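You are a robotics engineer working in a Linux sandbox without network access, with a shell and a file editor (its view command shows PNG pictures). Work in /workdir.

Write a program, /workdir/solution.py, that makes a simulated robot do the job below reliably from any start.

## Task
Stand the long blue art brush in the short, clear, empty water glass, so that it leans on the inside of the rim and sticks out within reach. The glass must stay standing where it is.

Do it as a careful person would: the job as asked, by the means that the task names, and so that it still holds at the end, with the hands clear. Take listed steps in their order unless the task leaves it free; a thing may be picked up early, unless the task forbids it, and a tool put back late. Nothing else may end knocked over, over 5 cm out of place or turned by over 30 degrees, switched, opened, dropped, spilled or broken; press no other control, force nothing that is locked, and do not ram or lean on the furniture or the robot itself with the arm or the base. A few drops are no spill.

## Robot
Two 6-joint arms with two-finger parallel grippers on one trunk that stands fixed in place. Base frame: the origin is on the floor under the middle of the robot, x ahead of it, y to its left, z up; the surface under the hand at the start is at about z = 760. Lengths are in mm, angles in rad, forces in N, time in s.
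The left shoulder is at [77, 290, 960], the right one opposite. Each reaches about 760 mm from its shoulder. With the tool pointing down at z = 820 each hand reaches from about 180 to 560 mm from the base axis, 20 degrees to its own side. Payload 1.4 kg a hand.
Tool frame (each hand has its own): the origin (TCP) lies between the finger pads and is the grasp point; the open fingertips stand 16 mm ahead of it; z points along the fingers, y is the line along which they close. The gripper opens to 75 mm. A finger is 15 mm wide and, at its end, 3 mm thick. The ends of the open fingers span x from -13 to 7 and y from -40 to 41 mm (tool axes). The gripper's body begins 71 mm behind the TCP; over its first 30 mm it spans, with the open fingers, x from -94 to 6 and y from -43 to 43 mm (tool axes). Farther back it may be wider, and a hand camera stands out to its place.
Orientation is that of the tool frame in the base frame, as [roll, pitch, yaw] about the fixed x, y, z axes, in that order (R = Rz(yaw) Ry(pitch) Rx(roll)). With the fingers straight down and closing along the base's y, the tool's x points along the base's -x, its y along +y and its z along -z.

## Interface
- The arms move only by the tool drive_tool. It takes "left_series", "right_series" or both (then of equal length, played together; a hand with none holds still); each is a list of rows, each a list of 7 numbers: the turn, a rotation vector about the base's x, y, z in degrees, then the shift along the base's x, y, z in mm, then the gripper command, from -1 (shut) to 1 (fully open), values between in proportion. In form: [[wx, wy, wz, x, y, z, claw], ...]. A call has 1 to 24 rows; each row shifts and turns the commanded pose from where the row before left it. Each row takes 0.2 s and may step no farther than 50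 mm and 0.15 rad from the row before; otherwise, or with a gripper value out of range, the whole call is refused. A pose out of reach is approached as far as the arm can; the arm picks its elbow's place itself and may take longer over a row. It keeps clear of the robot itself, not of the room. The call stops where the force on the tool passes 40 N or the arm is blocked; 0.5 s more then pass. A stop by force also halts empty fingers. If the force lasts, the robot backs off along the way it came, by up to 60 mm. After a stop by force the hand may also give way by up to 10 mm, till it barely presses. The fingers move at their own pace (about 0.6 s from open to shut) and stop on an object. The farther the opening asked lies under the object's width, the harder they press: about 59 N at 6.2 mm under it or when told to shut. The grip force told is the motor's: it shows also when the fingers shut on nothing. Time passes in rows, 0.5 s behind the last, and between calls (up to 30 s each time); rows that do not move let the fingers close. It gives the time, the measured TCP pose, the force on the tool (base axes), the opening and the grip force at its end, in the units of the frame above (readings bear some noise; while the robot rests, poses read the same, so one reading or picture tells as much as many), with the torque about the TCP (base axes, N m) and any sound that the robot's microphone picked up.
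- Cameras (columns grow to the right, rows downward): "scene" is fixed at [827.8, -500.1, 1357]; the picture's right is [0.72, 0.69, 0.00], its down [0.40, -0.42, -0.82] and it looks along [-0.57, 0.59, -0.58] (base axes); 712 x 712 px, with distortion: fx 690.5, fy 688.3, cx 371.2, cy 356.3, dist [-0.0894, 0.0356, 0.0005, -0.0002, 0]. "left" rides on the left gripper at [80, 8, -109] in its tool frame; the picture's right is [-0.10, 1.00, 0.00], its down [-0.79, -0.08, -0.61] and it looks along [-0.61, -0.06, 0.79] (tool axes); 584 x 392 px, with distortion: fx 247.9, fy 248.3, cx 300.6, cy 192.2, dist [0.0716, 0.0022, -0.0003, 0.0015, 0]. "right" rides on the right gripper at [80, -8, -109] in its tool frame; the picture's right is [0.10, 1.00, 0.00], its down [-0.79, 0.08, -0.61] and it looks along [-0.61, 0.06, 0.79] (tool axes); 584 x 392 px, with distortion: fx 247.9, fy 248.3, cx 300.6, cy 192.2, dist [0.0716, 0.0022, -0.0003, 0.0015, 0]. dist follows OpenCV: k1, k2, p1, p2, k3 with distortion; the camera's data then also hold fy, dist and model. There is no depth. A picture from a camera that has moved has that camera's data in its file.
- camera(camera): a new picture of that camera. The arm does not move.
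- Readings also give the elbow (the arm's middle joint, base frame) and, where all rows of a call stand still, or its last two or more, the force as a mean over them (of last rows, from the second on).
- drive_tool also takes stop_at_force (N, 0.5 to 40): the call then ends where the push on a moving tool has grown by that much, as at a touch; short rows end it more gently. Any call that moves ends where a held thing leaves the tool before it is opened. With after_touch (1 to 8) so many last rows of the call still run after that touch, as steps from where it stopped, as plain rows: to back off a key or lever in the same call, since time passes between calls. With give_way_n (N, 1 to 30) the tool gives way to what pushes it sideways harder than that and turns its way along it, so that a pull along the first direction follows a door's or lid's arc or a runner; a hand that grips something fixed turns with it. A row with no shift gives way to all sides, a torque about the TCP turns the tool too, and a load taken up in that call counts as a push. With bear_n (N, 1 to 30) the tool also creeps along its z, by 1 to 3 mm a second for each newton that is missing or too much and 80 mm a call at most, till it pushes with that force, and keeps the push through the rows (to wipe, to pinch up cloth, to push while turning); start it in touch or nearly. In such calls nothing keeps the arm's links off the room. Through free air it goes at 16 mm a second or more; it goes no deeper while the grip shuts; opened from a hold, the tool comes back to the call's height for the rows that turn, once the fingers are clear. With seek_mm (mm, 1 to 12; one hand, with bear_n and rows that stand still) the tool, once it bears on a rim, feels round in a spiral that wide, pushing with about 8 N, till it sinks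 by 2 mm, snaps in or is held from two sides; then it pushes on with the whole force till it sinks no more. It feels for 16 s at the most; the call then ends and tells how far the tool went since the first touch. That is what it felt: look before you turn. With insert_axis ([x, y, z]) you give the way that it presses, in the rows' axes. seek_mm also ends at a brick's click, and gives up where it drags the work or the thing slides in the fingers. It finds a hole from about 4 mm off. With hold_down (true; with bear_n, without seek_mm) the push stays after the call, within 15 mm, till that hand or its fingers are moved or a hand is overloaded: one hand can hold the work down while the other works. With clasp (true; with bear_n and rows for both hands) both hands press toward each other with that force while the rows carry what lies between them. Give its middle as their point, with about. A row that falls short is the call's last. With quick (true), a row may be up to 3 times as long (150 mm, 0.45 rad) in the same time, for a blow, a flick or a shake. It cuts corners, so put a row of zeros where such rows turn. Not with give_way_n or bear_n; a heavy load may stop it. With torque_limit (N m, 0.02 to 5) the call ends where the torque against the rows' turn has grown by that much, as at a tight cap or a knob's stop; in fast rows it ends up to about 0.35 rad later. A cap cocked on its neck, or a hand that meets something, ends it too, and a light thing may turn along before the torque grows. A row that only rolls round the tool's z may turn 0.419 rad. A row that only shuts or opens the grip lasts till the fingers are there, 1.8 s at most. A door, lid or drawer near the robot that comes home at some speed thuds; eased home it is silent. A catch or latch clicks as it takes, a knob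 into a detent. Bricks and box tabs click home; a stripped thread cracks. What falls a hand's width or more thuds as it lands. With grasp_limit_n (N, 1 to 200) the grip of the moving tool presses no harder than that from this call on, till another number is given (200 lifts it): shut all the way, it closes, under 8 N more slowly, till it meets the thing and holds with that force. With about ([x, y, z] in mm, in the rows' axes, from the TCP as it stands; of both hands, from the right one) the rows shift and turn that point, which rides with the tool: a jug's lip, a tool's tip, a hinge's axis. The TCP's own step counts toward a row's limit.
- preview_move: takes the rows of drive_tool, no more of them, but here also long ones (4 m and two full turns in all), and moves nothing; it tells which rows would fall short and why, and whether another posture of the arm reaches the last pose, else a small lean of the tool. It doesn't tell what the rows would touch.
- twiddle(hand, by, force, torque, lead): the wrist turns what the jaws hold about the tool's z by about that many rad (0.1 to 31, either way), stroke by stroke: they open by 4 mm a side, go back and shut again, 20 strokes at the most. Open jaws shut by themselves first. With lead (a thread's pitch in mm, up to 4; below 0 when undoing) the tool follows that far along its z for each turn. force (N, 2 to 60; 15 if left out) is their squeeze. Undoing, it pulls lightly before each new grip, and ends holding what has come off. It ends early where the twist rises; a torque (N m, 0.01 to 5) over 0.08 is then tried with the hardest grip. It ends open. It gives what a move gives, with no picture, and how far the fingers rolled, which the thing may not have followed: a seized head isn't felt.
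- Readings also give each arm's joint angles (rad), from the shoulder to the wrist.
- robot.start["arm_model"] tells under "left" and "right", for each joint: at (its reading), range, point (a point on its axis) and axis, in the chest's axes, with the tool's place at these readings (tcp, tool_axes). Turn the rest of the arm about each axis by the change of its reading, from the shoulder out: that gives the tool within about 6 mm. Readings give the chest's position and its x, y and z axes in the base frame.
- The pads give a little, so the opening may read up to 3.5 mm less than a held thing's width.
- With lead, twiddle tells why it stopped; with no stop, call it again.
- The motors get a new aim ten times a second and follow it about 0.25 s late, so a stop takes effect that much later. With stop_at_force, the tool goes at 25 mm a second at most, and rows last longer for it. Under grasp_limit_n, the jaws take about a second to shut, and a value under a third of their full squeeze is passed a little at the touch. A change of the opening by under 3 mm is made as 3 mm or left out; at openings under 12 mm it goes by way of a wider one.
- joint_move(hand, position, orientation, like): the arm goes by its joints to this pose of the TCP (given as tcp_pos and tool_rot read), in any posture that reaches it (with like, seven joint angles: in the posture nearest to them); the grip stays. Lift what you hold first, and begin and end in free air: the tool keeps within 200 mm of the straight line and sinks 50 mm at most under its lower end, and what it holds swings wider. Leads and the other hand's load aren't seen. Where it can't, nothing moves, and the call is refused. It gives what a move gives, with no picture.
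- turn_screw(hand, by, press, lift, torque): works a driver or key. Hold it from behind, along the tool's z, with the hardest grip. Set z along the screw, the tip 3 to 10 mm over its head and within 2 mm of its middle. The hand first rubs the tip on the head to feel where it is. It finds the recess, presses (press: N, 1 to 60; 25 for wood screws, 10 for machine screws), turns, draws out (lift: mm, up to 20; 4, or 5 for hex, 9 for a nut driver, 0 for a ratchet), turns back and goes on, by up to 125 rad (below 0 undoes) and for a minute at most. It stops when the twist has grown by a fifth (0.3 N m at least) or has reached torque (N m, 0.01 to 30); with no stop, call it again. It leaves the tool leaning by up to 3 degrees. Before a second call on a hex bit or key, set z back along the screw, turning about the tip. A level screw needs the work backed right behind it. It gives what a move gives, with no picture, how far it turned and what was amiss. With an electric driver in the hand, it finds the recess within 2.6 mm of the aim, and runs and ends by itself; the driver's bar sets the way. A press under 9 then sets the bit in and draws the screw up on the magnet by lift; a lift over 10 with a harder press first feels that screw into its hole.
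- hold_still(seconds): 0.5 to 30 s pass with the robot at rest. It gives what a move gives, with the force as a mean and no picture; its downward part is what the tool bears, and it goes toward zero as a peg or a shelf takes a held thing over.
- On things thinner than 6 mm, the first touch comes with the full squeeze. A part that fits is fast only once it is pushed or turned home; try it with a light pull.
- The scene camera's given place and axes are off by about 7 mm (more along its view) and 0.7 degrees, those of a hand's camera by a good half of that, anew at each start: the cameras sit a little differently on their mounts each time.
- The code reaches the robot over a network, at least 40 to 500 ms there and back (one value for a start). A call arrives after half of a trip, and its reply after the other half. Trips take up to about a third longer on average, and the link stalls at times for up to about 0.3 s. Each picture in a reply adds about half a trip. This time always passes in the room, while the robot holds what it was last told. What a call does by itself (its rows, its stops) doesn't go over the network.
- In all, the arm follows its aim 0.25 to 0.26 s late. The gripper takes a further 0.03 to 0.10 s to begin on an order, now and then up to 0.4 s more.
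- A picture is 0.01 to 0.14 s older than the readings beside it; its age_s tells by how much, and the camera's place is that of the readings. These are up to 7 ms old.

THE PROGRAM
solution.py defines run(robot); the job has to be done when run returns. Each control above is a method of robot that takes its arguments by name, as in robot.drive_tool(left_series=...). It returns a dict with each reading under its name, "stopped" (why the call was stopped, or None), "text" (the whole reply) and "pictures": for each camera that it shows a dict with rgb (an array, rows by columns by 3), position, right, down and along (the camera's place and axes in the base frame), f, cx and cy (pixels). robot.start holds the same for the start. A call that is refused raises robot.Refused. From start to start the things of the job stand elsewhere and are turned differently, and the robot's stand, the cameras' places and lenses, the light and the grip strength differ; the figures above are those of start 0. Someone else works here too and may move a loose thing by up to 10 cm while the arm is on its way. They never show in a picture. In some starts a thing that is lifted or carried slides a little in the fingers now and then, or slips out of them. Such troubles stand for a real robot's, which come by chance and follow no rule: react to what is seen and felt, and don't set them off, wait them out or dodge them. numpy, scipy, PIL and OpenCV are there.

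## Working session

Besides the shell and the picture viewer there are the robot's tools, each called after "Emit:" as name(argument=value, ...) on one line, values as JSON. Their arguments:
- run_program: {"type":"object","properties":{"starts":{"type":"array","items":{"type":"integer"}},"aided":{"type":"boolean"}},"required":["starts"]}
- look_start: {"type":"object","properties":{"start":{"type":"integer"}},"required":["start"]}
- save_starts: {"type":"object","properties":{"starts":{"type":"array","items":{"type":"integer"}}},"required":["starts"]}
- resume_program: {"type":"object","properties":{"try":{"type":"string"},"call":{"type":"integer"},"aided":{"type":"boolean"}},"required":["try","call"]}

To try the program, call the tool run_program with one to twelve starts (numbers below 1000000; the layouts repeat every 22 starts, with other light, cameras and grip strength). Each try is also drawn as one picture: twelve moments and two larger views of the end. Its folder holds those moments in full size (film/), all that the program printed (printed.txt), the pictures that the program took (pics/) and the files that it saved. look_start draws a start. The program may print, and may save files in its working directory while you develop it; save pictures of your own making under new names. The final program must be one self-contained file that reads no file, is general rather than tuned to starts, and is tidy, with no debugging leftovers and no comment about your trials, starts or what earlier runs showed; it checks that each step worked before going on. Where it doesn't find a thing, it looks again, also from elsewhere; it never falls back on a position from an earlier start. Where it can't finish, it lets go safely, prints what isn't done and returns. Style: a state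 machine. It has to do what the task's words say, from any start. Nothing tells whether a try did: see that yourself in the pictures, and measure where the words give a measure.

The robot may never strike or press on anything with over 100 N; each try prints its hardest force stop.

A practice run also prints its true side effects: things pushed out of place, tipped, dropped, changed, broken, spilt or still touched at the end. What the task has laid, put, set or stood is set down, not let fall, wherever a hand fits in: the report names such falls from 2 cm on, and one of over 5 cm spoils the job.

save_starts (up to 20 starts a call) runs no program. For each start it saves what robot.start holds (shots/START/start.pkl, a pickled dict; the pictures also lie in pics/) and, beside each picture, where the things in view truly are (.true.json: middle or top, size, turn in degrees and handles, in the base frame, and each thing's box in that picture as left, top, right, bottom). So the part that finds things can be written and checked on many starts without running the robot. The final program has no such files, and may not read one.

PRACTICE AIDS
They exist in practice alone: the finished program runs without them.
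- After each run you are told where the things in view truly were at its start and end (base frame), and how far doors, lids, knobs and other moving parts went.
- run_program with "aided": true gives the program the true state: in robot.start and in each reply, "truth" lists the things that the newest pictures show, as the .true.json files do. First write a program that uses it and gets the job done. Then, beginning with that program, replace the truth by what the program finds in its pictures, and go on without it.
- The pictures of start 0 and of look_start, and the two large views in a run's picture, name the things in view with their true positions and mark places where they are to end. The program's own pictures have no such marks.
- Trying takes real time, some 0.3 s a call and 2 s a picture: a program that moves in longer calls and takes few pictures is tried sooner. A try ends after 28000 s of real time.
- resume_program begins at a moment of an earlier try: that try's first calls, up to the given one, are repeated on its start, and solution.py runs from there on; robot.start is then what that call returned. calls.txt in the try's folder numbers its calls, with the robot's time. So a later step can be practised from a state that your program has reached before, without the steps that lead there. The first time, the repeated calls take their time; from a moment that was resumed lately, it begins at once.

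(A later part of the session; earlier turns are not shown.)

```bash
cd /workdir; ls -la . src dev; wc -l src/*; cat src/a_head.py src/b_vision.py
```

```text
.:
total 96
drwxr-xr-x  8 agent agent  4096 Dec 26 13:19 .
drwxr-xr-x 22 root  root   4096 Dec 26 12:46 ..
drwxr-xr-x  2 agent agent  4096 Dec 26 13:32 dev
-rw-r--r--  1 agent agent   718 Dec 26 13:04 dev_list.py
drwxr-xr-x  2 agent agent  4096 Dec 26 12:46 pics
drwxr-xr-x  4 agent agent  4096 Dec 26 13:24 runs
drwxr-xr-x 42 agent agent  4096 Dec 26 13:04 shots
-rw-r--r--  1 agent agent 58313 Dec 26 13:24 solution.py
drwxr-xr-x  2 agent agent  4096 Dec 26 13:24 src
drwxr-xr-x  3 agent agent  4096 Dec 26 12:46 start0

dev:
total 15564
drwxr-xr-x 2 agent agent    4096 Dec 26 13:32 .
drwxr-xr-x 8 agent agent    4096 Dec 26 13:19 ..
-rw-r--r-- 1 agent agent 2837303 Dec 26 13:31 a.png
-rw-r--r-- 1 agent agent 1084099 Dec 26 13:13 b.png
-rwxr-xr-x 1 agent agent     258 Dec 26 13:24 build.sh
-rw-r--r-- 1 agent agent    2717 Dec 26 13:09 kin.py
-rw-r--r-- 1 agent agent     813 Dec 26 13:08 kin0.py
-rw-r--r-- 1 agent agent    1198 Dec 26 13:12 kin2.py
-rw-r--r-- 1 agent agent    1543 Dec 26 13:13 look1.py
-rw-r--r-- 1 agent agent 3055629 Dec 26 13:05 m0.png
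-rw-r--r-- 1 agent agent 2935973 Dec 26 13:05 m12.png
-rw-r--r-- 1 agent agent 2919287 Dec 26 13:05 m18.png
-rw-r--r-- 1 agent agent 3047186 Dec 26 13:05 m6.png
-rw-r--r-- 1 agent agent     807 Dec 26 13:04 montage.py
-rw-r--r-- 1 agent agent    1870 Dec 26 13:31 replay.py
-rw-r--r-- 1 agent agent    1159 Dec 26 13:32 t2.py
-rw-r--r-- 1 agent agent    2182 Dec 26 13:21 t_plan.py
-rw-r--r-- 1 agent agent    1234 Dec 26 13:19 t_vis.py

src:
total 76
drwxr-xr-x 2 agent agent  4096 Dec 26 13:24 .
drwxr-xr-x 8 agent agent  4096 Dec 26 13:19 ..
-rw-r--r-- 1 agent agent  2491 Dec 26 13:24 a_head.py
-rw-r--r-- 1 agent agent 15691 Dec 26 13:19 b_vision.py
-rw-r--r-- 1 agent agent  6386 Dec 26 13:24 c_arm.py
-rw-r--r-- 1 agent agent 10322 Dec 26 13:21 d_plan.py
-rw-r--r-- 1 agent agent  4615 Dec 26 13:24 e_rig.py
-rw-r--r-- 1 agent agent 15893 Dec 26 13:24 f_job.py
-rw-r--r-- 1 agent agent  2915 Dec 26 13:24 z_debug.py
   84 src/a_head.py
  302 src/b_vision.py
  137 src/c_arm.py
  189 src/d_plan.py
   97 src/e_rig.py
  335 src/f_job.py
   59 src/z_debug.py
 1203 total
"""Stand the blue art brush in the water glass, leaning on the inside of the rim.

One hand pinches the brush off the table and sets it into the glass. The other
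hand lends its camera, so that two views measure the brush against the rim.
Lengths are in mm and angles in rad, in the base frame unless a name says otherwise.
"""
from collections import namedtuple
from itertools import product

import cv2
import numpy as np
from scipy.optimize import least_squares
from scipy.spatial.transform import Rotation, Slerp

UP = np.array([0.0, 0.0, 1.0])
TABLE_Z = 760.0
WORK_AREA = ((170.0, 800.0), (-400.0, 420.0))

BRUSH_LENGTH = 225.0
HANDLE_LENGTH = 166.0
FERRULE_LENGTH = 31.0
BRUSH_RADIUS = 4.5
LYING_Z = TABLE_Z + BRUSH_RADIUS

RIM_Z = TABLE_Z + 110.0
RIM_RADIUS = 34.7
GLASS_RADIUS = 36.0
GLASS_FLOOR_Z = TABLE_Z + 9.0
GLASS_FLOOR_RADIUS = 28.0

Pose = namedtuple("Pose", "p R")
Brush = namedtuple("Brush", "butt axis")
Brush.__doc__ = "The free end of the handle, and the direction from there to the bristles."


# ---------------------------------------------------------------- geometry

def norm(v):
    return np.linalg.norm(v, axis=-1)


def unit(v):
    return v / np.maximum(norm(v), 1e-9)[..., None]


def turn(rotvec):
    return Rotation.from_rotvec(rotvec).as_matrix()


def rotvec_between(R0, R1):
    return Rotation.from_matrix(R1 @ np.swapaxes(R0, -1, -2)).as_rotvec()


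def angle_between(a, b):
    return np.arccos(np.clip(np.sum(unit(a) * unit(b), -1), -1.0, 1.0))


def heading(azimuth):
    return np.stack([np.cos(azimuth), np.sin(azimuth), np.zeros_like(azimuth)], -1)


def grid(*axes):
    return np.array(list(product(*axes)), float).T


def along(brush, s):
    """The points of the brush that lie s from the free end of its handle."""
    return brush.butt + np.multiply.outer(s, brush.axis)


def ring(centre, count=48, radius=RIM_RADIUS):
    return centre[..., None, :] + radius * heading(np.arange(count) * 2 * np.pi / count)


def sight_gap(eye, points, spheres):
    """How far the sight lines from eye to points (..., n, 3) clear the spheres (..., m, 4)."""
    line = points - eye[..., None, :]
    centres = spheres[..., :3] - eye[..., None, :]
    length = norm(line)[..., None]
    ahead = (line / length) @ np.swapaxes(centres, -1, -2)
    nearest = np.clip(ahead, 0.0, length)
    square = np.sum(centres ** 2, -1)[..., None, :] - 2 * ahead * nearest + nearest ** 2
    return (np.sqrt(np.maximum(square, 0.0)) - spheres[..., None, :, 3]).min(-1)


# ------------------------------------------------------------------ vision

BrushSighting = namedtuple("BrushSighting", "normal span marks strength")
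BrushSighting.__doc__ = """The plane through the camera that holds the brush, the stretch of it that
shows, the rays to its landmarks (by their distance along the brush) and the length of blue seen."""
RimSighting = namedtuple("RimSighting", "rays centre cover")


class View:
    """One picture with its camera and the robot parts (as spheres) that may hide things in it."""

    RIDGE_DIRECTIONS = 8

    def __init__(self, picture, robot_spheres, tcp=None):
        self.origin = np.array(picture["position"], float)
        self.axes = np.stack([picture["right"], picture["down"], picture["along"]], 1).astype(float)
        self.focal = np.array([picture["f"], picture.get("fy", picture["f"])], float)
        self.middle = np.array([picture["cx"], picture["cy"]], float)
        self.dist = np.array(picture.get("dist", np.zeros(5)), float)
        self.spheres = robot_spheres
        self.on_hand = tcp is not None
        self.pivot = tcp if self.on_hand else self.origin
        rgb = np.asarray(picture["rgb"], np.float32)
        self.size = np.array(rgb.shape[1::-1])
        self.grey = np.log(cv2.GaussianBlur(rgb.mean(2), (0, 0), 0.6) + 25.0)
        tone = np.log(cv2.GaussianBlur(rgb, (0, 0), 0.6) + 14.0)
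        white = (self.grey > np.percentile(self.grey, 70)) & (np.ptp(tone, axis=2) < 0.3)
        if white.sum() > 500:
            tone -= np.median(tone[white], 0)
        red, green, blue = np.moveaxis(tone, 2, 0)
        self.blue = np.maximum(np.minimum(blue - red, 1.7 * (blue - green)) - 0.06, 0.0)
        self.brown = red - blue
        self._ridges = None

    def project(self, points):
        local = (points - self.origin) @ self.axes
        depth = np.maximum(local[..., 2], 1e-3)
        x, y = local[..., 0] / depth, local[..., 1] / depth
        r2 = x * x + y * y
        k1, k2, p1, p2, k3 = self.dist
        gain = 1 + r2 * (k1 + r2 * (k2 + r2 * k3))
        bent = np.stack([x * gain + 2 * p1 * x * y + p2 * (r2 + 2 * x * x),
                         y * gain + 2 * p2 * x * y + p1 * (r2 + 2 * y * y)], -1)
        return np.where(r2[..., None] < 3.0, bent * self.focal + self.middle, -1e3)

    def rays(self, pixels):
        matrix = np.array([[self.focal[0], 0, self.middle[0]], [0, self.focal[1], self.middle[1]], [0, 0, 1]])
        flat = cv2.undistortPoints(pixels.reshape(-1, 1, 2).astype(float), matrix, self.dist)[:, 0]
        return unit(np.c_[flat, np.ones(len(flat))] @ self.axes.T)

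    def frames(self, points, border=2.0):
        pixels = self.project(points)
        return np.all((pixels > border) & (pixels < self.size - 1 - border), -1)

    def shows(self, points, margin=0.0):
        return self.frames(points) & (sight_gap(self.origin, points, self.spheres) > margin)

    @staticmethod
    def sample(layer, pixels, border=cv2.BORDER_CONSTANT):
        return cv2.remap(layer, pixels.astype(np.float32), None, cv2.INTER_LINEAR, borderMode=border)

    def pixel_size(self, point):
        return norm(point - self.origin) / self.focal[0]

    @property
    def ridges(self):
        """For each direction across a line, how much each pixel looks like a thin dark line (0 to 1)."""
        if self._ridges is None:
            pixels = np.stack(np.meshgrid(*map(np.arange, self.size)), -1)
            layers = []
            for across in heading(np.arange(self.RIDGE_DIRECTIONS) * np.pi / self.RIDGE_DIRECTIONS)[:, :2]:
                flanks = [self.sample(self.grey, pixels + side * across, cv2.BORDER_REPLICATE) for side in (-2.5, 2.5)]
                lengthwise = across[::-1] * (1.5, -1.5)
                depth = np.minimum(*flanks) - self.grey
                depth = np.minimum.reduce([self.sample(depth, pixels + k * lengthwise) for k in (-1, 0, 1)])
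                layers.append(cv2.dilate(np.clip((depth - 0.02) / 0.08, 0, 1), np.ones((3, 3), np.uint8)))
            self._ridges = np.stack(layers)
        return self._ridges


def ring_normals(pixels):
    tangent = np.roll(pixels, -1, -2) - np.roll(pixels, 1, -2)
    return unit(tangent[..., ::-1] * (1.0, -1.0))


def score_rings(view, rings):
    """The share of each ring (n, points, 3) that runs along a thin dark line."""
    pixels = view.project(rings)
    across = ring_normals(pixels)
    layer = np.rint(np.arctan2(across[..., 1], across[..., 0]) * view.RIDGE_DIRECTIONS / np.pi).astype(int)
    inside = np.all((pixels >= 0) & (pixels <= view.size - 1), -1)
    column, row = np.moveaxis(np.rint(pixels * inside[..., None]).astype(int), -1, 0)
    return (view.ridges[layer % view.RIDGE_DIRECTIONS, row, column] * inside).mean(-1)


def trace_rim(view, guess):
    """Follow the dark line near the ring guess (points, 3); None unless it is a clean ellipse."""
    pixels = view.project(guess)
    across = ring_normals(pixels)
    phase = np.arange(len(guess)) * 2 * np.pi / len(guess)
    basis = np.stack([np.ones_like(phase), np.cos(phase), np.sin(phase), np.cos(2 * phase), np.sin(2 * phase)], 1)
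    step, flank = 0.25, 10
    offset = np.zeros(len(guess))
    for reach in (4.0, 2.0, 1.25):
        steps = np.arange(-reach - flank * step, reach + flank * step + 0.01, step)
        spots = pixels[:, None] + (offset[:, None] + steps)[..., None] * across[:, None]
        profile = view.sample(view.grey, spots, cv2.BORDER_REPLICATE)
        left, centre, right = profile[:, :-2 * flank], profile[:, flank:-flank], profile[:, 2 * flank:]
        peak = ((left + right) / 2 - centre).argmax(1)
        clear = (np.minimum(left, right) - centre)[np.arange(len(peak)), peak] > 0.05
        found = offset + steps[flank:-flank][peak]
        for spread in (2.0, 1.0, 0.6, 0.6):
            weight = clear / (1 + ((found - offset) / spread) ** 2) ** 2
            offset = basis @ np.linalg.solve(basis.T @ (basis * weight[:, None]) + 0.05 * np.eye(5),
                                             basis.T @ (weight * found))
    good = clear & (np.abs(found - offset) < 0.7)
    if good.mean() < 0.45:
        return None
    return RimSighting(view.rays((pixels + found[:, None] * across)[good]), guess.mean(0), good.mean())


def best_rim(view, rings, tries=4):
    """Trace the best few of these rings that lie apart, and keep the most complete."""
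    scores = np.concatenate([score_rings(view, part[:, ::2]) for part in np.array_split(rings, 1 + len(rings) // 8000)])
    centres = rings[:, ::len(rings[0]) // 2].mean(1)
    traced = []
    for _ in range(tries):
        best = scores.argmax()
        if scores[best] < 0.3:
            break
        traced.append(trace_rim(view, rings[best]))
        scores[norm(centres - centres[best]) < 8.0] = 0.0
    return max(filter(None, traced), key=lambda rim: rim.cover, default=None)


def see_rim(view, glass):
    """The rim near where it is expected, allowing for the camera's own error."""
    sight = unit(glass - view.origin)
    side = unit(np.cross(sight, UP))
    swing = np.arange(-1.0, 1.001, 0.05) * 0.17 if view.on_hand else np.arange(-1.0, 1.001, 0.1) * 0.03
    a, b, scale = grid(swing, swing, (0.92, 0.96, 1.0, 1.04, 1.08) if view.on_hand else (1.0,))
    turns = turn(a[:, None] * side + b[:, None] * np.cross(sight, side))
    rings = ring(view.origin + scale[:, None] * (glass - view.origin), 64) - view.origin
    return best_rim(view, rings @ np.swapaxes(turns, 1, 2) + view.origin)


def search_rim(view):
    """The rim anywhere in the work area."""
    levels = (-30.0, -15.0, 0.0, 15.0, 30.0) if view.on_hand else (0.0,)
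    centres = grid(np.arange(*WORK_AREA[0], 3.0), np.arange(*WORK_AREA[1], 3.0), RIM_Z + np.array(levels)).T
    centres = centres[view.frames(centres, 10.0) & (norm(centres - view.origin) < (600.0 if view.on_hand else 2000.0))]
    return best_rim(view, ring(centres.astype(np.float32), 64).astype(np.float32), 8) if len(centres) else None


def see_brush(view, guess, band=30.0, slack=35.0):
    """The blue handle within band of the guess; its ends count as landmarks within slack of theirs."""
    side = unit(np.cross(guess.axis, along(guess, HANDLE_LENGTH / 2) - view.origin))
    s = np.arange(-slack - 10.0, HANDLE_LENGTH + slack + 10.0)
    t = np.arange(-band - 15.0, band + 15.01, 0.5)
    strip = view.sample(view.blue, view.project(along(guess, s)[:, None] + t[:, None] * side))
    strip = cv2.morphologyEx(strip, cv2.MORPH_TOPHAT, np.ones((1, 41), np.uint8))

    share = s / HANDLE_LENGTH
    starts, ends = grid(*[np.arange(-band, band + 0.1, 1.5)] * 2)
    lines = starts[:, None] + np.outer(ends - starts, share)
    columns = np.clip(np.rint((lines - t[0]) * 2).astype(int), 0, len(t) - 1)
    smooth = cv2.blur(np.minimum(strip, 0.5), (9, 1))
    line = lines[smooth[np.arange(len(s)), columns].sum(1).argmax()]

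    for _ in range(3):
        apart = np.abs(t - line[:, None])
        core = np.where(apart < 2.5, strip, 0.0).max(1)
        level = np.median(np.sort(core)[-40:])
        if level < 0.2:
            return None
        weight = np.where(apart < 8.0, np.minimum(strip, 0.6 * level), 0.0) ** 2
        middle = weight @ t / (weight.sum(1) + 1e-9)
        rows = core > 0.3 * level
        trust = rows / (1 + (middle - line) ** 2)
        line = np.polyval(np.polyfit(s, middle, 1, w=trust), s)
    rows &= np.abs(middle - line) < 2.0

    edges = np.flatnonzero(np.diff(np.r_[0, cv2.medianBlur(rows.astype(np.uint8)[:, None], 5)[:, 0], 0]))
    runs = [(first, last - 1) for first, last in edges.reshape(-1, 2) if last - first >= 10]
    seen = sum(last - first + 1 for first, last in runs)
    if seen < 35:
        return None
    first, last = runs[0][0], runs[-1][1]
    last -= np.argmax(core[last::-1] > 0.5 * np.median(core[max(first, last - 12):last + 1]))
    points = along(guess, s) + line[:, None] * side
    normal = unit(np.cross(points[first] - view.origin, points[last] - view.origin))

    marks = {}
    for row, place in ((first, 0.0), (last, HANDLE_LENGTH)):
        around = points[np.clip([row - 5, row, row + 5], 0, len(s) - 1)]
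        if abs(s[row] - place) < slack and view.shows(around, 1.0 if view.on_hand else 6.0).all():
            marks[place] = unit(points[row] - view.origin)
    return BrushSighting(normal, (s[first], s[last]), marks, seen)


def on_plane(view, rays, z):
    return view.origin + rays * ((z - view.origin[2]) / np.minimum(rays[..., 2:], -0.05))


def search_brush(view):
    """The brush lying anywhere in the work area, as (brush, sighting), or None."""
    cell = 1.5
    xs, ys = (np.arange(low - 110.0, high + 110.0, cell) for low, high in WORK_AREA)
    plane = np.stack([*np.meshgrid(xs, ys), np.full((len(ys), len(xs)), LYING_Z)], -1)
    blue = view.sample(view.blue, view.project(plane))
    thin = cv2.morphologyEx(blue, cv2.MORPH_TOPHAT, cv2.getStructuringElement(cv2.MORPH_ELLIPSE, (15, 15)))
    mask = cv2.morphologyEx((thin > 0.16).astype(np.uint8), cv2.MORPH_CLOSE, np.ones((3, 3), np.uint8))
    count, labels, stats, _ = cv2.connectedComponentsWithStats(mask)
    best, best_score = None, 0.0
    for label in range(1, count):
        if not 100 < stats[label, cv2.CC_STAT_AREA] < 1600:
            continue
        blob = plane[labels == label]
        centre = blob.mean(0)
        _, spread, directions = np.linalg.svd(blob - centre, full_matrices=False)
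        if spread[0] < 7 * spread[1]:
            continue
        for axis in (directions[0], -directions[0]):
            s = (blob - centre) @ axis
            length = np.ptp(s)
            if not 85.0 < length < 1.25 * HANDLE_LENGTH:
                continue
            for butt in (s.min(), s.max() - HANDLE_LENGTH):
                brush = Brush(centre + butt * axis, axis)
                score = likeness(view, brush) * min(length, HANDLE_LENGTH) / HANDLE_LENGTH
                if score > max(best_score, 0.35):
                    sighting = see_brush(view, brush, 8.0)
                    if sighting and sighting.marks:
                        best, best_score = (brush, sighting), score
    return best


def likeness(view, brush):
    """How well a lying brush fits the picture: a blue handle that thickens toward brown bristles (0 to 1)."""
    s = np.arange(0.0, BRUSH_LENGTH, 2.0)
    points = along(brush, s)
    pixels = view.project(points[:, None] + np.arange(-12.0, 12.1)[:, None] * np.cross(brush.axis, UP))
    blue, brown = view.sample(view.blue, pixels), view.sample(view.brown, pixels)
    shown = view.shows(points)
    handle = shown & (s < HANDLE_LENGTH)
    if handle.sum() < 35:
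        return 0.0
    filled = np.mean(blue[handle, 9:16].max(1) > 0.12)
    taper = np.corrcoef(np.minimum(s[handle], 130.0), blue[handle].sum(1) + 1e-6 * s[handle])[0, 1]
    bristles = shown & (np.abs(s - HANDLE_LENGTH - FERRULE_LENGTH - 12.0) < 9.0)
    tuft = np.clip(np.mean(brown[bristles, 9:16].max(1)) / 0.45, 0, 1) if bristles.any() else 0.5
    return filled * (0.6 * max(taper, 0.0) + 0.4 * tuft)


class Fit:
    """Brush, glass and each camera's own error, fitted together to the sightings.

    A held brush is expected near the guess, a lying one on the table. Each
    entry of sightings is (view, brush sighting or None, rim sighting or None).
    """

    def __init__(self, sightings, brush, glass, lying, doubt=(12.0, 0.1)):
        self.sightings, self.guess, self.glass_guess = sightings, brush, glass
        self.lying, self.doubt = lying, doubt
        solved = least_squares(self.errors, np.zeros(8 + 6 * len(sightings)), loss="soft_l1", f_scale=2.0, max_nfev=60)
        self.brush, self.glass, self.corrections = self.unpack(solved.x)
        self.misfit = np.abs(solved.fun).max()

    def unpack(self, x):
        axis = unit(self.guess.axis + x[3:6] / 100.0)
        brush = Brush(along(self.guess, BRUSH_LENGTH / 2) + x[:3] - axis * BRUSH_LENGTH / 2, axis)
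        corrections = [(turn(part[:3] / 100.0), part[3:]) for part in x[8:].reshape(-1, 6)]
        return brush, self.glass_guess + np.r_[x[6:8], 0.0], corrections

    def errors(self, x):
        brush, glass, corrections = self.unpack(x)
        errors = [x[:3] / self.doubt[0], x[3:6] / 100.0 / self.doubt[1], x[6:8] / 25.0]
        if self.lying:
            errors.append([(along(brush, BRUSH_LENGTH / 2)[2] - LYING_Z) / 2.0, brush.axis[2] / 0.015])
        for (view, handle, rim), (R, shift), part in zip(self.sightings, corrections, x[8:].reshape(-1, 6)):
            errors += [part[:3] / (4.5 if view.on_hand else 0.8), part[3:] / 5.0]
            eye = view.pivot + R @ (view.origin - view.pivot) + shift
            if handle:
                normal = R @ handle.normal
                ends = along(brush, np.array(handle.span))
                errors.append((ends - eye) @ normal / (0.3 + 0.4 * view.pixel_size(ends)))
                for place, ray in handle.marks.items():
                    mark = along(brush, place)
                    errors.append([(mark - eye) @ np.cross(R @ ray, normal) / (0.7 + view.pixel_size(mark))])
            if rim:
                rays = rim.rays @ R.T
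                outward = eye + rays * ((RIM_Z - eye[2]) / rays[:, 2:]) - glass
                slant = np.abs(rays[:, 2]) / norm(np.cross(rays, np.cross(unit(outward), UP)))
                errors.append((norm(outward) - RIM_RADIUS) * slant / view.pixel_size(glass))
        return np.concatenate(errors)

    def brush_as_read(self, index):
        """The brush in the frame in which the hand of this view reads its pose."""
        (R, shift), pivot = self.corrections[index], self.sightings[index][0].pivot
        return Brush(pivot + R.T @ (self.brush.butt - pivot - shift), R.T @ self.brush.axis)
```

```bash
cd /workdir; cat src/c_arm.py src/d_plan.py src/e_rig.py
```

```text
# --------------------------------------------------------------------- arm

FULL_OPENING = 75.0


def hand_spheres(opening):
    """Spheres (x, y, z, radius) in the tool frame that cover the fingers, the gripper and the camera."""
    fingers = []
    for z, radius, back in ((12, 4, -7), (4, 4.5, -14), (-6, 6, -22), (-18, 8, -34), (-32, 10.5, -50), (-48, 13, -82)):
        for x in np.linspace(6 - radius, back, 2 + int((6 - radius - back) / (1.5 * radius))):
            fingers += [(x, side * (opening / 2 + radius - 0.5), z, radius) for side in (-1, 1)]
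    body = [(x, y, -82, 22) for x in (-14, -44, -76) for y in (-34, 0, 34)]
    wrist = [(-44, 0, -110, 34), (-44, 0, -140, 34), (-44, 0, -170, 36)]
    camera = [(15, 0, -124, 10), (35, 0, -122, 10), (55, 0, -121, 10), (88, 0, -119, 22)]
    return np.array(fingers + body + wrist + camera, float)


BODY_SPHERES = 9
FINGER_SPHERES = len(hand_spheres(0.0)) - 16


class Arm:
    """Kinematics of one arm: a turret, three parallel joints, then wrist yaw and roll."""

    TURRET_TO_SHOULDER = 20.0
    UPPER_ARM = 264.0
    FOREARM = np.hypot(245.0, 60.0)
    FOREARM_KINK = np.arctan2(60.0, 245.0)
    WRIST_LINK = 74.0
    WRIST_IN_TOOL = np.array([-44.0, 0.0, -166.3])

    def __init__(self, side, start):
        model = start["arm_model"][side]
        self.side = side
        self.sign = 1.0 if side == "left" else -1.0
        self.turret = np.array(start["chest position"]) + (*model["point"][0][:2], 0.0)
        self.low, self.high = np.delete(np.array(model["range"]), 2, 0).T

    def joints(self, pose):
        """The joint angles for poses (..., ), and by how much the arm could still stretch there."""
        wrist = pose.p + pose.R @ self.WRIST_IN_TOOL - self.turret
        x, z = pose.R[..., 0], pose.R[..., 2]
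        azimuth = np.arctan2(wrist[..., 1], wrist[..., 0])
        outward, sideways = heading(azimuth), heading(azimuth + np.pi / 2)
        pitch = np.pi / 2 - np.arctan2(np.sum(z * outward, -1), -z[..., 2])
        yaw = np.arcsin(np.clip(np.sum(z * sideways, -1), -1.0, 1.0))
        under = -outward * np.sin(pitch)[..., None] - UP * np.cos(pitch)[..., None]
        roll = np.arctan2(np.sum(x * np.cross(z, under), -1), np.sum(x * under, -1))
        out = norm(wrist[..., :2]) - self.TURRET_TO_SHOULDER - self.WRIST_LINK * np.cos(pitch)
        rise = wrist[..., 2] + self.WRIST_LINK * np.sin(pitch)
        a, b, c = self.UPPER_ARM, self.FOREARM, np.hypot(out, rise)
        shoulder = np.pi / 2 - np.arctan2(rise, out) - np.arccos(np.clip((a * a + c * c - b * b) / (2 * a * c), -1, 1))
        elbow = np.pi + self.FOREARM_KINK - np.arccos(np.clip((a * a + b * b - c * c) / (2 * a * b), -1, 1))
        q = [-self.sign * azimuth, shoulder, elbow, pitch - shoulder - elbow + np.pi / 2,
             np.pi / 2 + self.sign * yaw, -self.sign * roll]
        return np.stack(q, -1), a + b - c

    def links(self, q):
        """Shoulder, elbow, wrist pitch and wrist yaw points, the wrist yaw axis and the tool's pose."""
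        azimuth = -self.sign * q[..., 0]
        outward, sideways = heading(azimuth), heading(azimuth + np.pi / 2)

        def sloping(dip):
            return outward * np.cos(dip)[..., None] - UP * np.sin(dip)[..., None]

        forearm_dip = q[..., 1] + q[..., 2] - np.pi / 2
        pitch = forearm_dip + q[..., 3]
        shoulder = self.turret + self.TURRET_TO_SHOULDER * outward
        elbow = shoulder + self.UPPER_ARM * sloping(q[..., 1] - np.pi / 2)
        knuckle = elbow + self.FOREARM * sloping(forearm_dip - self.FOREARM_KINK)
        wrist = knuckle + self.WRIST_LINK * sloping(pitch)
        yaw, roll = (self.sign * (q[..., 4] - np.pi / 2))[..., None], (-self.sign * q[..., 5])[..., None]
        z = sloping(pitch) * np.cos(yaw) + sideways * np.sin(yaw)
        under = sloping(pitch + np.pi / 2)
        x = under * np.cos(roll) + np.cross(z, under) * np.sin(roll)
        R = np.stack([x, np.cross(z, x), z], -1)
        return shoulder, elbow, knuckle, wrist, -under, Pose(wrist - R @ self.WRIST_IN_TOOL, R)

    def pose(self, q):
        return self.links(q)[-1]

    def slack(self, pose):
        """Room left to the nearest limit, in rad; 100 mm of stretch count as 1 rad."""
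        q, stretch = self.joints(pose)
        return np.minimum(np.minimum(q - self.low, self.high - q).min(-1), stretch / 100.0)

    def spheres(self, pose, opening):
        """Spheres that cover the hand, then the arm, at these poses."""
        hand = hand_spheres(opening)
        shoulder, elbow, knuckle, wrist, yaw_axis, _ = self.links(self.joints(pose)[0])
        parts = [(wrist + 45 * yaw_axis, 36), (wrist + 75 * yaw_axis, 36), (knuckle + 35 * yaw_axis, 36)]
        parts += [(knuckle + share * (elbow - knuckle), 44) for share in np.linspace(0, 1, 6)]
        parts += [(elbow + share * (shoulder - elbow), 44) for share in (0.25, 0.5, 0.75, 1.0)]
        centres = np.concatenate([pose.p[..., None, :] + hand[:, :3] @ np.swapaxes(pose.R, -1, -2),
                                  np.stack([centre for centre, _ in parts], -2)], -2)
        radii = np.r_[hand[:, 3], [radius for _, radius in parts]]
        return np.concatenate([centres, np.broadcast_to(radii[:, None], (*centres.shape[:-1], 1))], -1)


def glass_gap(spheres, glass):
    """How far the spheres (..., n, 4) stay from the glass, taken as a solid cylinder."""
    beside = norm(spheres[..., :2] - glass[:2]) - GLASS_RADIUS
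    above = spheres[..., 2] - RIM_Z
    outside = np.hypot(np.maximum(beside, 0), np.maximum(above, 0)) + np.minimum(np.maximum(beside, above), 0)
    return (outside - spheres[..., 3]).min(-1)


def table_gap(spheres):
    return (spheres[..., 2] - spheres[..., 3]).min(-1) - TABLE_Z


def spheres_gap(spheres, others):
    apart = norm(spheres[..., :, None, :3] - others[:, :3]) - spheres[..., :, None, 3] - others[:, 3]
    return apart.min((-1, -2))


def shifted(pose, shift):
    return Pose(pose.p + shift, pose.R)


def pick(poses, index):
    return Pose(poses.p[index], poses.R[index])


def to_tool(pose, brush):
    return Brush((brush.butt - pose.p) @ pose.R, brush.axis @ pose.R)


def to_base(pose, held):
    return Brush(pose.p + pose.R @ held.butt, pose.R @ held.axis)


def shortfall(value, wanted):
    """0 where the value is as wanted or more, rising to 1 where it is 0."""
    return np.maximum(1 - value / wanted, 0.0) ** 2


# ---------------------------------------------------------------- planning

PINCH_OPENING = 34.0
RELEASE_OPENING = 46.0
PINCH_DEPTH = 11.5
HOVER_HEIGHT = 60.0
ENTRY_HEIGHT = 25.0
LEAN = np.radians(20.0)
GLASS_DEPTH = RIM_Z - GLASS_FLOOR_Z

Grasp = namedtuple("Grasp", "bristles_down reach camera_down pitch roll")
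Grasp.__doc__ = """Which end goes into the glass, how far from that end the fingers pinch, whether the hand's
camera is on the side of that end, and how the hand tilts along the brush (pitch) and about it (roll)."""


def lower_end(brush, bristles_down):
    """The end that goes into the glass, and the direction from there up the brush."""
    if bristles_down:
        return brush.butt + BRUSH_LENGTH * brush.axis, -brush.axis
    return brush.butt, brush.axis


def grasp_pose(brush, grasp):
    """The tool's pose for this grasp; its reach, pitch and roll may be arrays."""
    tip, up = lower_end(brush, grasp.bristles_down)
    x = unit((-up if grasp.camera_down else up) * (1, 1, 0))
    rolled = turn(np.multiply.outer(grasp.roll, x)) @ np.stack([x, np.cross(-UP, x), -UP], 1)
    pinch = tip + np.multiply.outer(grasp.reach, up)
    return Pose(pinch - PINCH_DEPTH * rolled[..., 2], rolled @ turn(np.multiply.outer(grasp.pitch, (0.0, -1.0, 0.0))))


def hover_pose(arm, pose, height=HOVER_HEIGHT):
    """Above the pose, drawn in toward the shoulder as far as the arm's length calls for."""
    inward = unit((arm.turret - pose.p) * (1, 1, 0))
    raised = shifted(pose, height * UP)
    return shifted(raised, inward * np.clip(14.0 - arm.joints(raised)[1], 0.0, 20.0)[..., None])


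def tip_offset(up, depth):
    """From the glass's axis to the tip, so that the part of the brush in the glass has most room all round."""
    slope = up * (1, 1, 0) / up[..., 2:]
    return -slope * np.clip(depth, 0.0, GLASS_DEPTH) * 0.47


def insertion_pose(R, held, bristles_down, glass, depth):
    """The tool's pose, turned as R, with the held brush's tip that far below the rim."""
    tip, up = lower_end(held, bristles_down)
    return Pose(glass + tip_offset(R @ up, depth) - depth * UP - R @ tip, R)


def leaning_turns(held, bristles_down, leans, step):
    """Orientations of the tool that make the held brush lean, to any side and with any twist about it."""
    up_in_tool = lower_end(held, bristles_down)[1]
    ahead = unit(UP - up_in_tool * up_in_tool[2])
    lean, azimuth, twist = grid(leans, np.arange(0, 2 * np.pi, step), np.radians(np.arange(-105, 106, 15)))
    up = heading(azimuth) * np.sin(lean)[:, None] + UP * np.cos(lean)[:, None]
    falling = heading(azimuth) * np.cos(lean)[:, None] - UP * np.sin(lean)[:, None]
    facing = falling * np.cos(twist)[:, None] + np.cross(up, falling) * np.sin(twist)[:, None]
    in_tool = np.stack([up_in_tool, ahead, np.cross(up_in_tool, ahead)], 1)
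    return np.stack([up, facing, np.cross(up, facing)], 2) @ in_tool.T, lean, twist


def sight_points(R, held, bristles_down, glass):
    """What the cameras need to see at the entry and at the end: the rim and the brush's lower part."""
    tip, up = lower_end(held, bristles_down)
    stretch = tip + np.outer((60.0, 80.0, 100.0) if bristles_down else (0.0, 40.0, 80.0), up)
    sights = []
    for depth in (-ENTRY_HEIGHT, GLASS_DEPTH):
        pose = insertion_pose(R, held, bristles_down, glass, depth)
        points = pose.p[..., None, :] + stretch @ np.swapaxes(R, -1, -2)
        sights.append((pose, np.concatenate([points, np.broadcast_to(ring(glass, 6), (*R.shape[:-2], 6, 3))], -2)))
    return sights


def insertion_costs(arm, R, held, bristles_down, glass, eyes):
    """The cost of inserting with each of these orientations; infinite where that can't be done."""
    entry, final = (insertion_pose(R, held, bristles_down, glass, depth) for depth in (-ENTRY_HEIGHT, GLASS_DEPTH))
    away = shifted(final, -30.0 * R[..., 2])
    slack = np.minimum.reduce([arm.slack(pose) for pose in (entry, final, away)])
    costs = np.full(len(R), np.inf)
    able = np.flatnonzero(slack > 0.04)
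    spheres = arm.spheres(pick(final, able), RELEASE_OPENING)
    room, height = glass_gap(spheres, glass), table_gap(spheres)
    cost = 4 * shortfall(slack[able], 0.3) + 6 * shortfall(room, 28.0) + 3 * shortfall(height, 80.0)
    for pose, points in sight_points(R[able], held, bristles_down, glass):
        for eye in eyes:
            cost += 1.5 * np.mean(sight_gap(eye, points, arm.spheres(pose, 9.0)) < 10.0, -1)
    costs[able] = np.where((room > 7.0) & (height > 30.0), cost, np.inf)
    return costs


def plan_insertion(arm, held, bristles_down, glass, eyes, near=None):
    """The best orientation to insert with, and its cost; near is an orientation to keep close to."""
    leans = np.radians((10.0, 15.0, 20.0)) if near is not None else np.radians((15.0, 20.0))
    R, lean, twist = leaning_turns(held, bristles_down, leans, np.radians(5.0 if near is not None else 10.0))
    liking = 8 * (LEAN - lean) + 0.25 * twist ** 2
    if near is not None:
        liking += 4 * norm(rotvec_between(near, R))
    costs = insertion_costs(arm, R, held, bristles_down, glass, eyes) + liking
    return R[costs.argmin()], costs.min()


def carry_path(arm, start, goal, held, glass, opening=9.0):
    """Poses from start to goal, straight in the joints but raised over the glass and off the table; or None."""
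    q0, q1 = arm.joints(start)[0], arm.joints(goal)[0]
    share = np.linspace(0.0, 1.0, 41)
    path = arm.pose(q0 + share[:, None] * (q1 - q0))
    spheres = arm.spheres(path, opening)
    if held:
        points = path.p[:, None] + along(held, np.linspace(0, BRUSH_LENGTH, 10)) @ np.swapaxes(path.R, 1, 2)
        spheres = np.concatenate([spheres, np.concatenate([points, np.full((41, 10, 1), BRUSH_RADIUS)], -1)], 1)
    beside = norm(spheres[..., :2] - glass[:2]) - spheres[..., 3] - GLASS_RADIUS
    floor = np.clip(RIM_Z + 30.0 - 4.0 * (beside - 25.0), TABLE_Z + 45.0, RIM_Z + 30.0)
    need = np.maximum((floor - spheres[..., 2] + spheres[..., 3]).max(1), 0.0)
    lift = (need - 12.0 * np.abs(np.subtract.outer(np.arange(41), np.arange(41)))).max(1)
    path = hover_pose(arm, path, lift[:, None])
    return path if arm.slack(path).min() > 0.0 else None


def grasp_options(arm, brush, glass):
    """For each way to pinch, the roll that costs least, as (cost, grasp)."""
    rolls = np.radians(np.arange(-28.0, 28.1, 2.0))
    for bristles_down, camera_down, reach, pitch in product(
            (False, True), (False, True), (136.0, 148.0, 160.0), np.radians((-15.0, 0.0, 10.0, 20.0, 30.0, 40.0))):
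        pose = grasp_pose(brush, Grasp(bristles_down, reach, camera_down, pitch, rolls))
        hover = hover_pose(arm, pose)
        slack = np.minimum(arm.slack(pose), arm.slack(hover))
        if slack.max() < 0.06:
            continue
        spheres = arm.spheres(pose, PINCH_OPENING)
        room = np.minimum(glass_gap(spheres, glass), glass_gap(arm.spheres(hover, PINCH_OPENING), glass))
        height = table_gap(spheres[:, FINGER_SPHERES:])
        cost = (4 * shortfall(slack, 0.22) + 6 * shortfall(room, 50.0) + 3 * shortfall(height, 45.0)
                + (rolls / 0.2) ** 2 + ((pitch - 0.2) / 0.5) ** 2 + ((reach - 148.0) / 20.0) ** 2 + 0.4 * bristles_down)
        cost[(slack < 0.06) | (room < 14.0) | (height < 15.0)] = np.inf
        if np.isfinite(cost.min()):
            yield cost.min(), Grasp(bristles_down, reach, camera_down, pitch, rolls[cost.argmin()])


def plan_job(arms, brush, glass, eye):
    """The arm and grasp that serve both the pick and the insertion best, or None."""
    options = [(cost, arm, grasp) for arm in arms for cost, grasp in grasp_options(arm, brush, glass)]
    best, best_cost = None, np.inf
    for cost, arm, grasp in sorted(options, key=lambda option: option[0]):
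        if cost >= best_cost:
            break
        pose = grasp_pose(brush, grasp)
        held = to_tool(pose, brush)
        R, insertion_cost = plan_insertion(arm, held, grasp.bristles_down, glass, [eye])
        if cost + insertion_cost < best_cost:
            entry = insertion_pose(R, held, grasp.bristles_down, glass, -ENTRY_HEIGHT)
            if carry_path(arm, hover_pose(arm, pose), entry, held, glass):
                best, best_cost = (arm, grasp, R), cost + insertion_cost
    return best


def plan_lookouts(arm, mount, glass, obstacles, sights, scene_eye):
    """Poses from which this arm's camera sees the insertion, best first.

    mount is the camera's pose in the tool frame, obstacles are spheres to keep
    clear of, and sights are pairs of spheres and the points to be seen past them.
    """
    azimuth, elevation, distance, aside = grid(
        np.radians(np.arange(0.0, 360.0, 12.0)), np.radians((28.0, 38.0, 48.0)), (260.0, 310.0, 370.0),
        np.radians((-34.0, -26.0, 26.0, 34.0)))
    back = heading(azimuth) * np.cos(elevation)[:, None] + UP * np.sin(elevation)[:, None]
    eye = glass + distance[:, None] * back
    level = heading(azimuth - np.pi / 2)
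    in_camera = unit(np.stack([np.tan(aside), np.full_like(aside, -0.2), np.ones_like(aside)], 1))
    right = unit(np.cross((0.0, 1.0, 0.0), in_camera))
    R = (np.stack([-back, level, np.cross(-back, level)], 2)
         @ np.stack([in_camera, right, np.cross(in_camera, right)], 1) @ mount.R.T)
    poses = Pose(eye - R @ mount.p, R)
    slack = arm.slack(poses)
    able = np.flatnonzero(slack > 0.1)
    poses, eye = pick(poses, able), eye[able]
    spheres = arm.spheres(poses, 0.0)
    room = spheres_gap(spheres[:, FINGER_SPHERES - 12:], obstacles)
    trunk_room = (spheres[:, :-4, 0] - spheres[:, :-4, 3])[:, :FINGER_SPHERES + 16].min(-1) - arm.turret[0]
    crossing = np.sin(angle_between((eye - glass) * (1, 1, 0), (scene_eye - glass) * (1, 1, 0)))
    cost = (2 * shortfall(slack[able], 0.3) + 6 * shortfall(room, 90.0) + 1.5 * (1 - crossing) ** 2
            + (distance[able] - 260.0) / 150.0 + ((elevation[able] - 0.66) / 0.3) ** 2 + 2 * shortfall(trunk_room, 110.0))
    for hiding, points in sights:
        cost += 3 * np.mean(sight_gap(eye, points, hiding) < 10.0, -1)
        cost += 3 * np.mean(sight_gap(scene_eye, points, spheres) < 25.0, -1)
    cost[(room < 35.0) | (table_gap(spheres) < 140.0) | (trunk_room < 50.0)] = np.inf
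    return [pick(poses, index) for index in np.argsort(cost) if np.isfinite(cost[index])]


# ------------------------------------------------------------------- robot

class Halted(Exception):
    """A move was stopped or refused, or ended far from its aim."""


class Rig:
    """The robot with its latest readings, and the pose and opening last asked of each hand."""

    def __init__(self, robot):
        self.robot = robot
        self.reading = dict(robot.start)
        self.arms = [Arm(side, robot.start) for side in ("left", "right")]
        self.aim = {arm: self.pose(arm) for arm in self.arms}
        self.opening = {arm: self.width(arm) for arm in self.arms}

    def pose(self, arm):
        return Pose(np.array(self.reading[arm.side + "_tcp_pos"], float),
                    Rotation.from_euler("xyz", self.reading[arm.side + "_tool_rot"]).as_matrix())

    def width(self, arm):
        return float(self.reading[arm.side + "_gripper_width"])

    def spheres(self, arm):
        return arm.spheres(self.pose(arm), self.width(arm))

    def other(self, arm):
        return self.arms[1 - self.arms.index(arm)]

    def mount(self, arm):
        """The pose of the hand's camera in the tool frame."""
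        start = self.robot.start
        picture = start["pictures"][arm.side]
        R = Rotation.from_euler("xyz", start[arm.side + "_tool_rot"]).as_matrix()
        axes = np.stack([picture["right"], picture["down"], picture["along"]], 1)
        return Pose((np.array(picture["position"]) - start[arm.side + "_tcp_pos"]) @ R, R.T @ axes)

    def look(self, arm=None):
        """A new view from this arm's camera, or else from the scene camera."""
        name = arm.side if arm else "scene"
        picture = self.robot.camera(camera=name)["pictures"][name]
        parts = [self.spheres(each) for each in self.arms]
        if arm:
            parts[self.arms.index(arm)] = self.spheres(arm)[:FINGER_SPHERES + BODY_SPHERES]
        return View(picture, np.concatenate(parts), self.pose(arm).p if arm else None)

    def drive(self, arm, rows):
        for first in range(0, len(rows), 24):
            try:
                reply = self.robot.drive_tool(**{arm.side + "_series": rows[first:first + 24]})
            except self.robot.Refused as refusal:
                self.aim[arm] = self.pose(arm)
                raise Halted(str(refusal)) from None
            self.reading.update(reply)
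            if reply["stopped"]:
                self.aim[arm] = self.pose(arm)
                raise Halted(reply["stopped"])

    def follow(self, arm, path, pace=25.0, opening=None):
        """Go through the poses of the path at about pace mm a row, easing in and out."""
        if opening is not None:
            self.opening[arm] = opening
        p = np.vstack([self.aim[arm].p, path.p])
        R = np.concatenate([[self.aim[arm].R], path.R.reshape(-1, 3, 3)])
        effort = np.maximum(norm(np.diff(p, axis=0)), 280.0 * norm(rotvec_between(R[:-1], R[1:]))) / pace + 1e-6
        effort = np.r_[0.0, np.cumsum(effort)]
        speed = np.r_[0.5, np.ones(int(effort[-1])), 0.5]
        marks = np.r_[0.0, np.cumsum(speed)] * effort[-1] / speed.sum()
        p = np.stack([np.interp(marks, effort, column) for column in p.T], 1)
        R = Slerp(effort, Rotation.from_matrix(R))(np.minimum(marks, effort[-1])).as_matrix()
        claw = np.full(len(speed), 2 * self.opening[arm] / FULL_OPENING - 1)
        self.aim[arm] = Pose(p[-1], R[-1])
        self.drive(arm, np.c_[np.degrees(rotvec_between(R[:-1], R[1:])), np.diff(p, axis=0), claw].tolist())
        if norm(self.pose(arm).p - p[-1]) > 45.0:
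            self.aim[arm] = self.pose(arm)
            raise Halted("the hand fell short of its aim")

    def nudge(self, arm, target, pace=12.0):
        """Move the aim by what the read pose lacks to the target, which makes up for the joints' friction."""
        now, aim = self.pose(arm), self.aim[arm]
        lead = aim.p - now.p
        lead *= min(1.0, 16.0 / max(norm(lead), 1e-6))
        self.follow(arm, Pose(target.p + lead, target.R @ now.R.T @ aim.R), pace)

    def settle(self, arm, target, pace=12.0, tolerance=2.0):
        for _ in range(3):
            self.nudge(arm, target, pace)
            if norm(self.pose(arm).p - target.p) < tolerance:
                break

    def grip(self, arm, opening, rows=1):
        """Open or shut the fingers to this width, over so many rows, and let them get there."""
        widths = np.r_[np.linspace(self.width(arm), opening, rows + 1)[1:], opening, opening]
        self.opening[arm] = opening
        self.drive(arm, [[0.0] * 6 + [float(np.clip(2 * width / FULL_OPENING - 1, -1, 1))] for width in widths])
```

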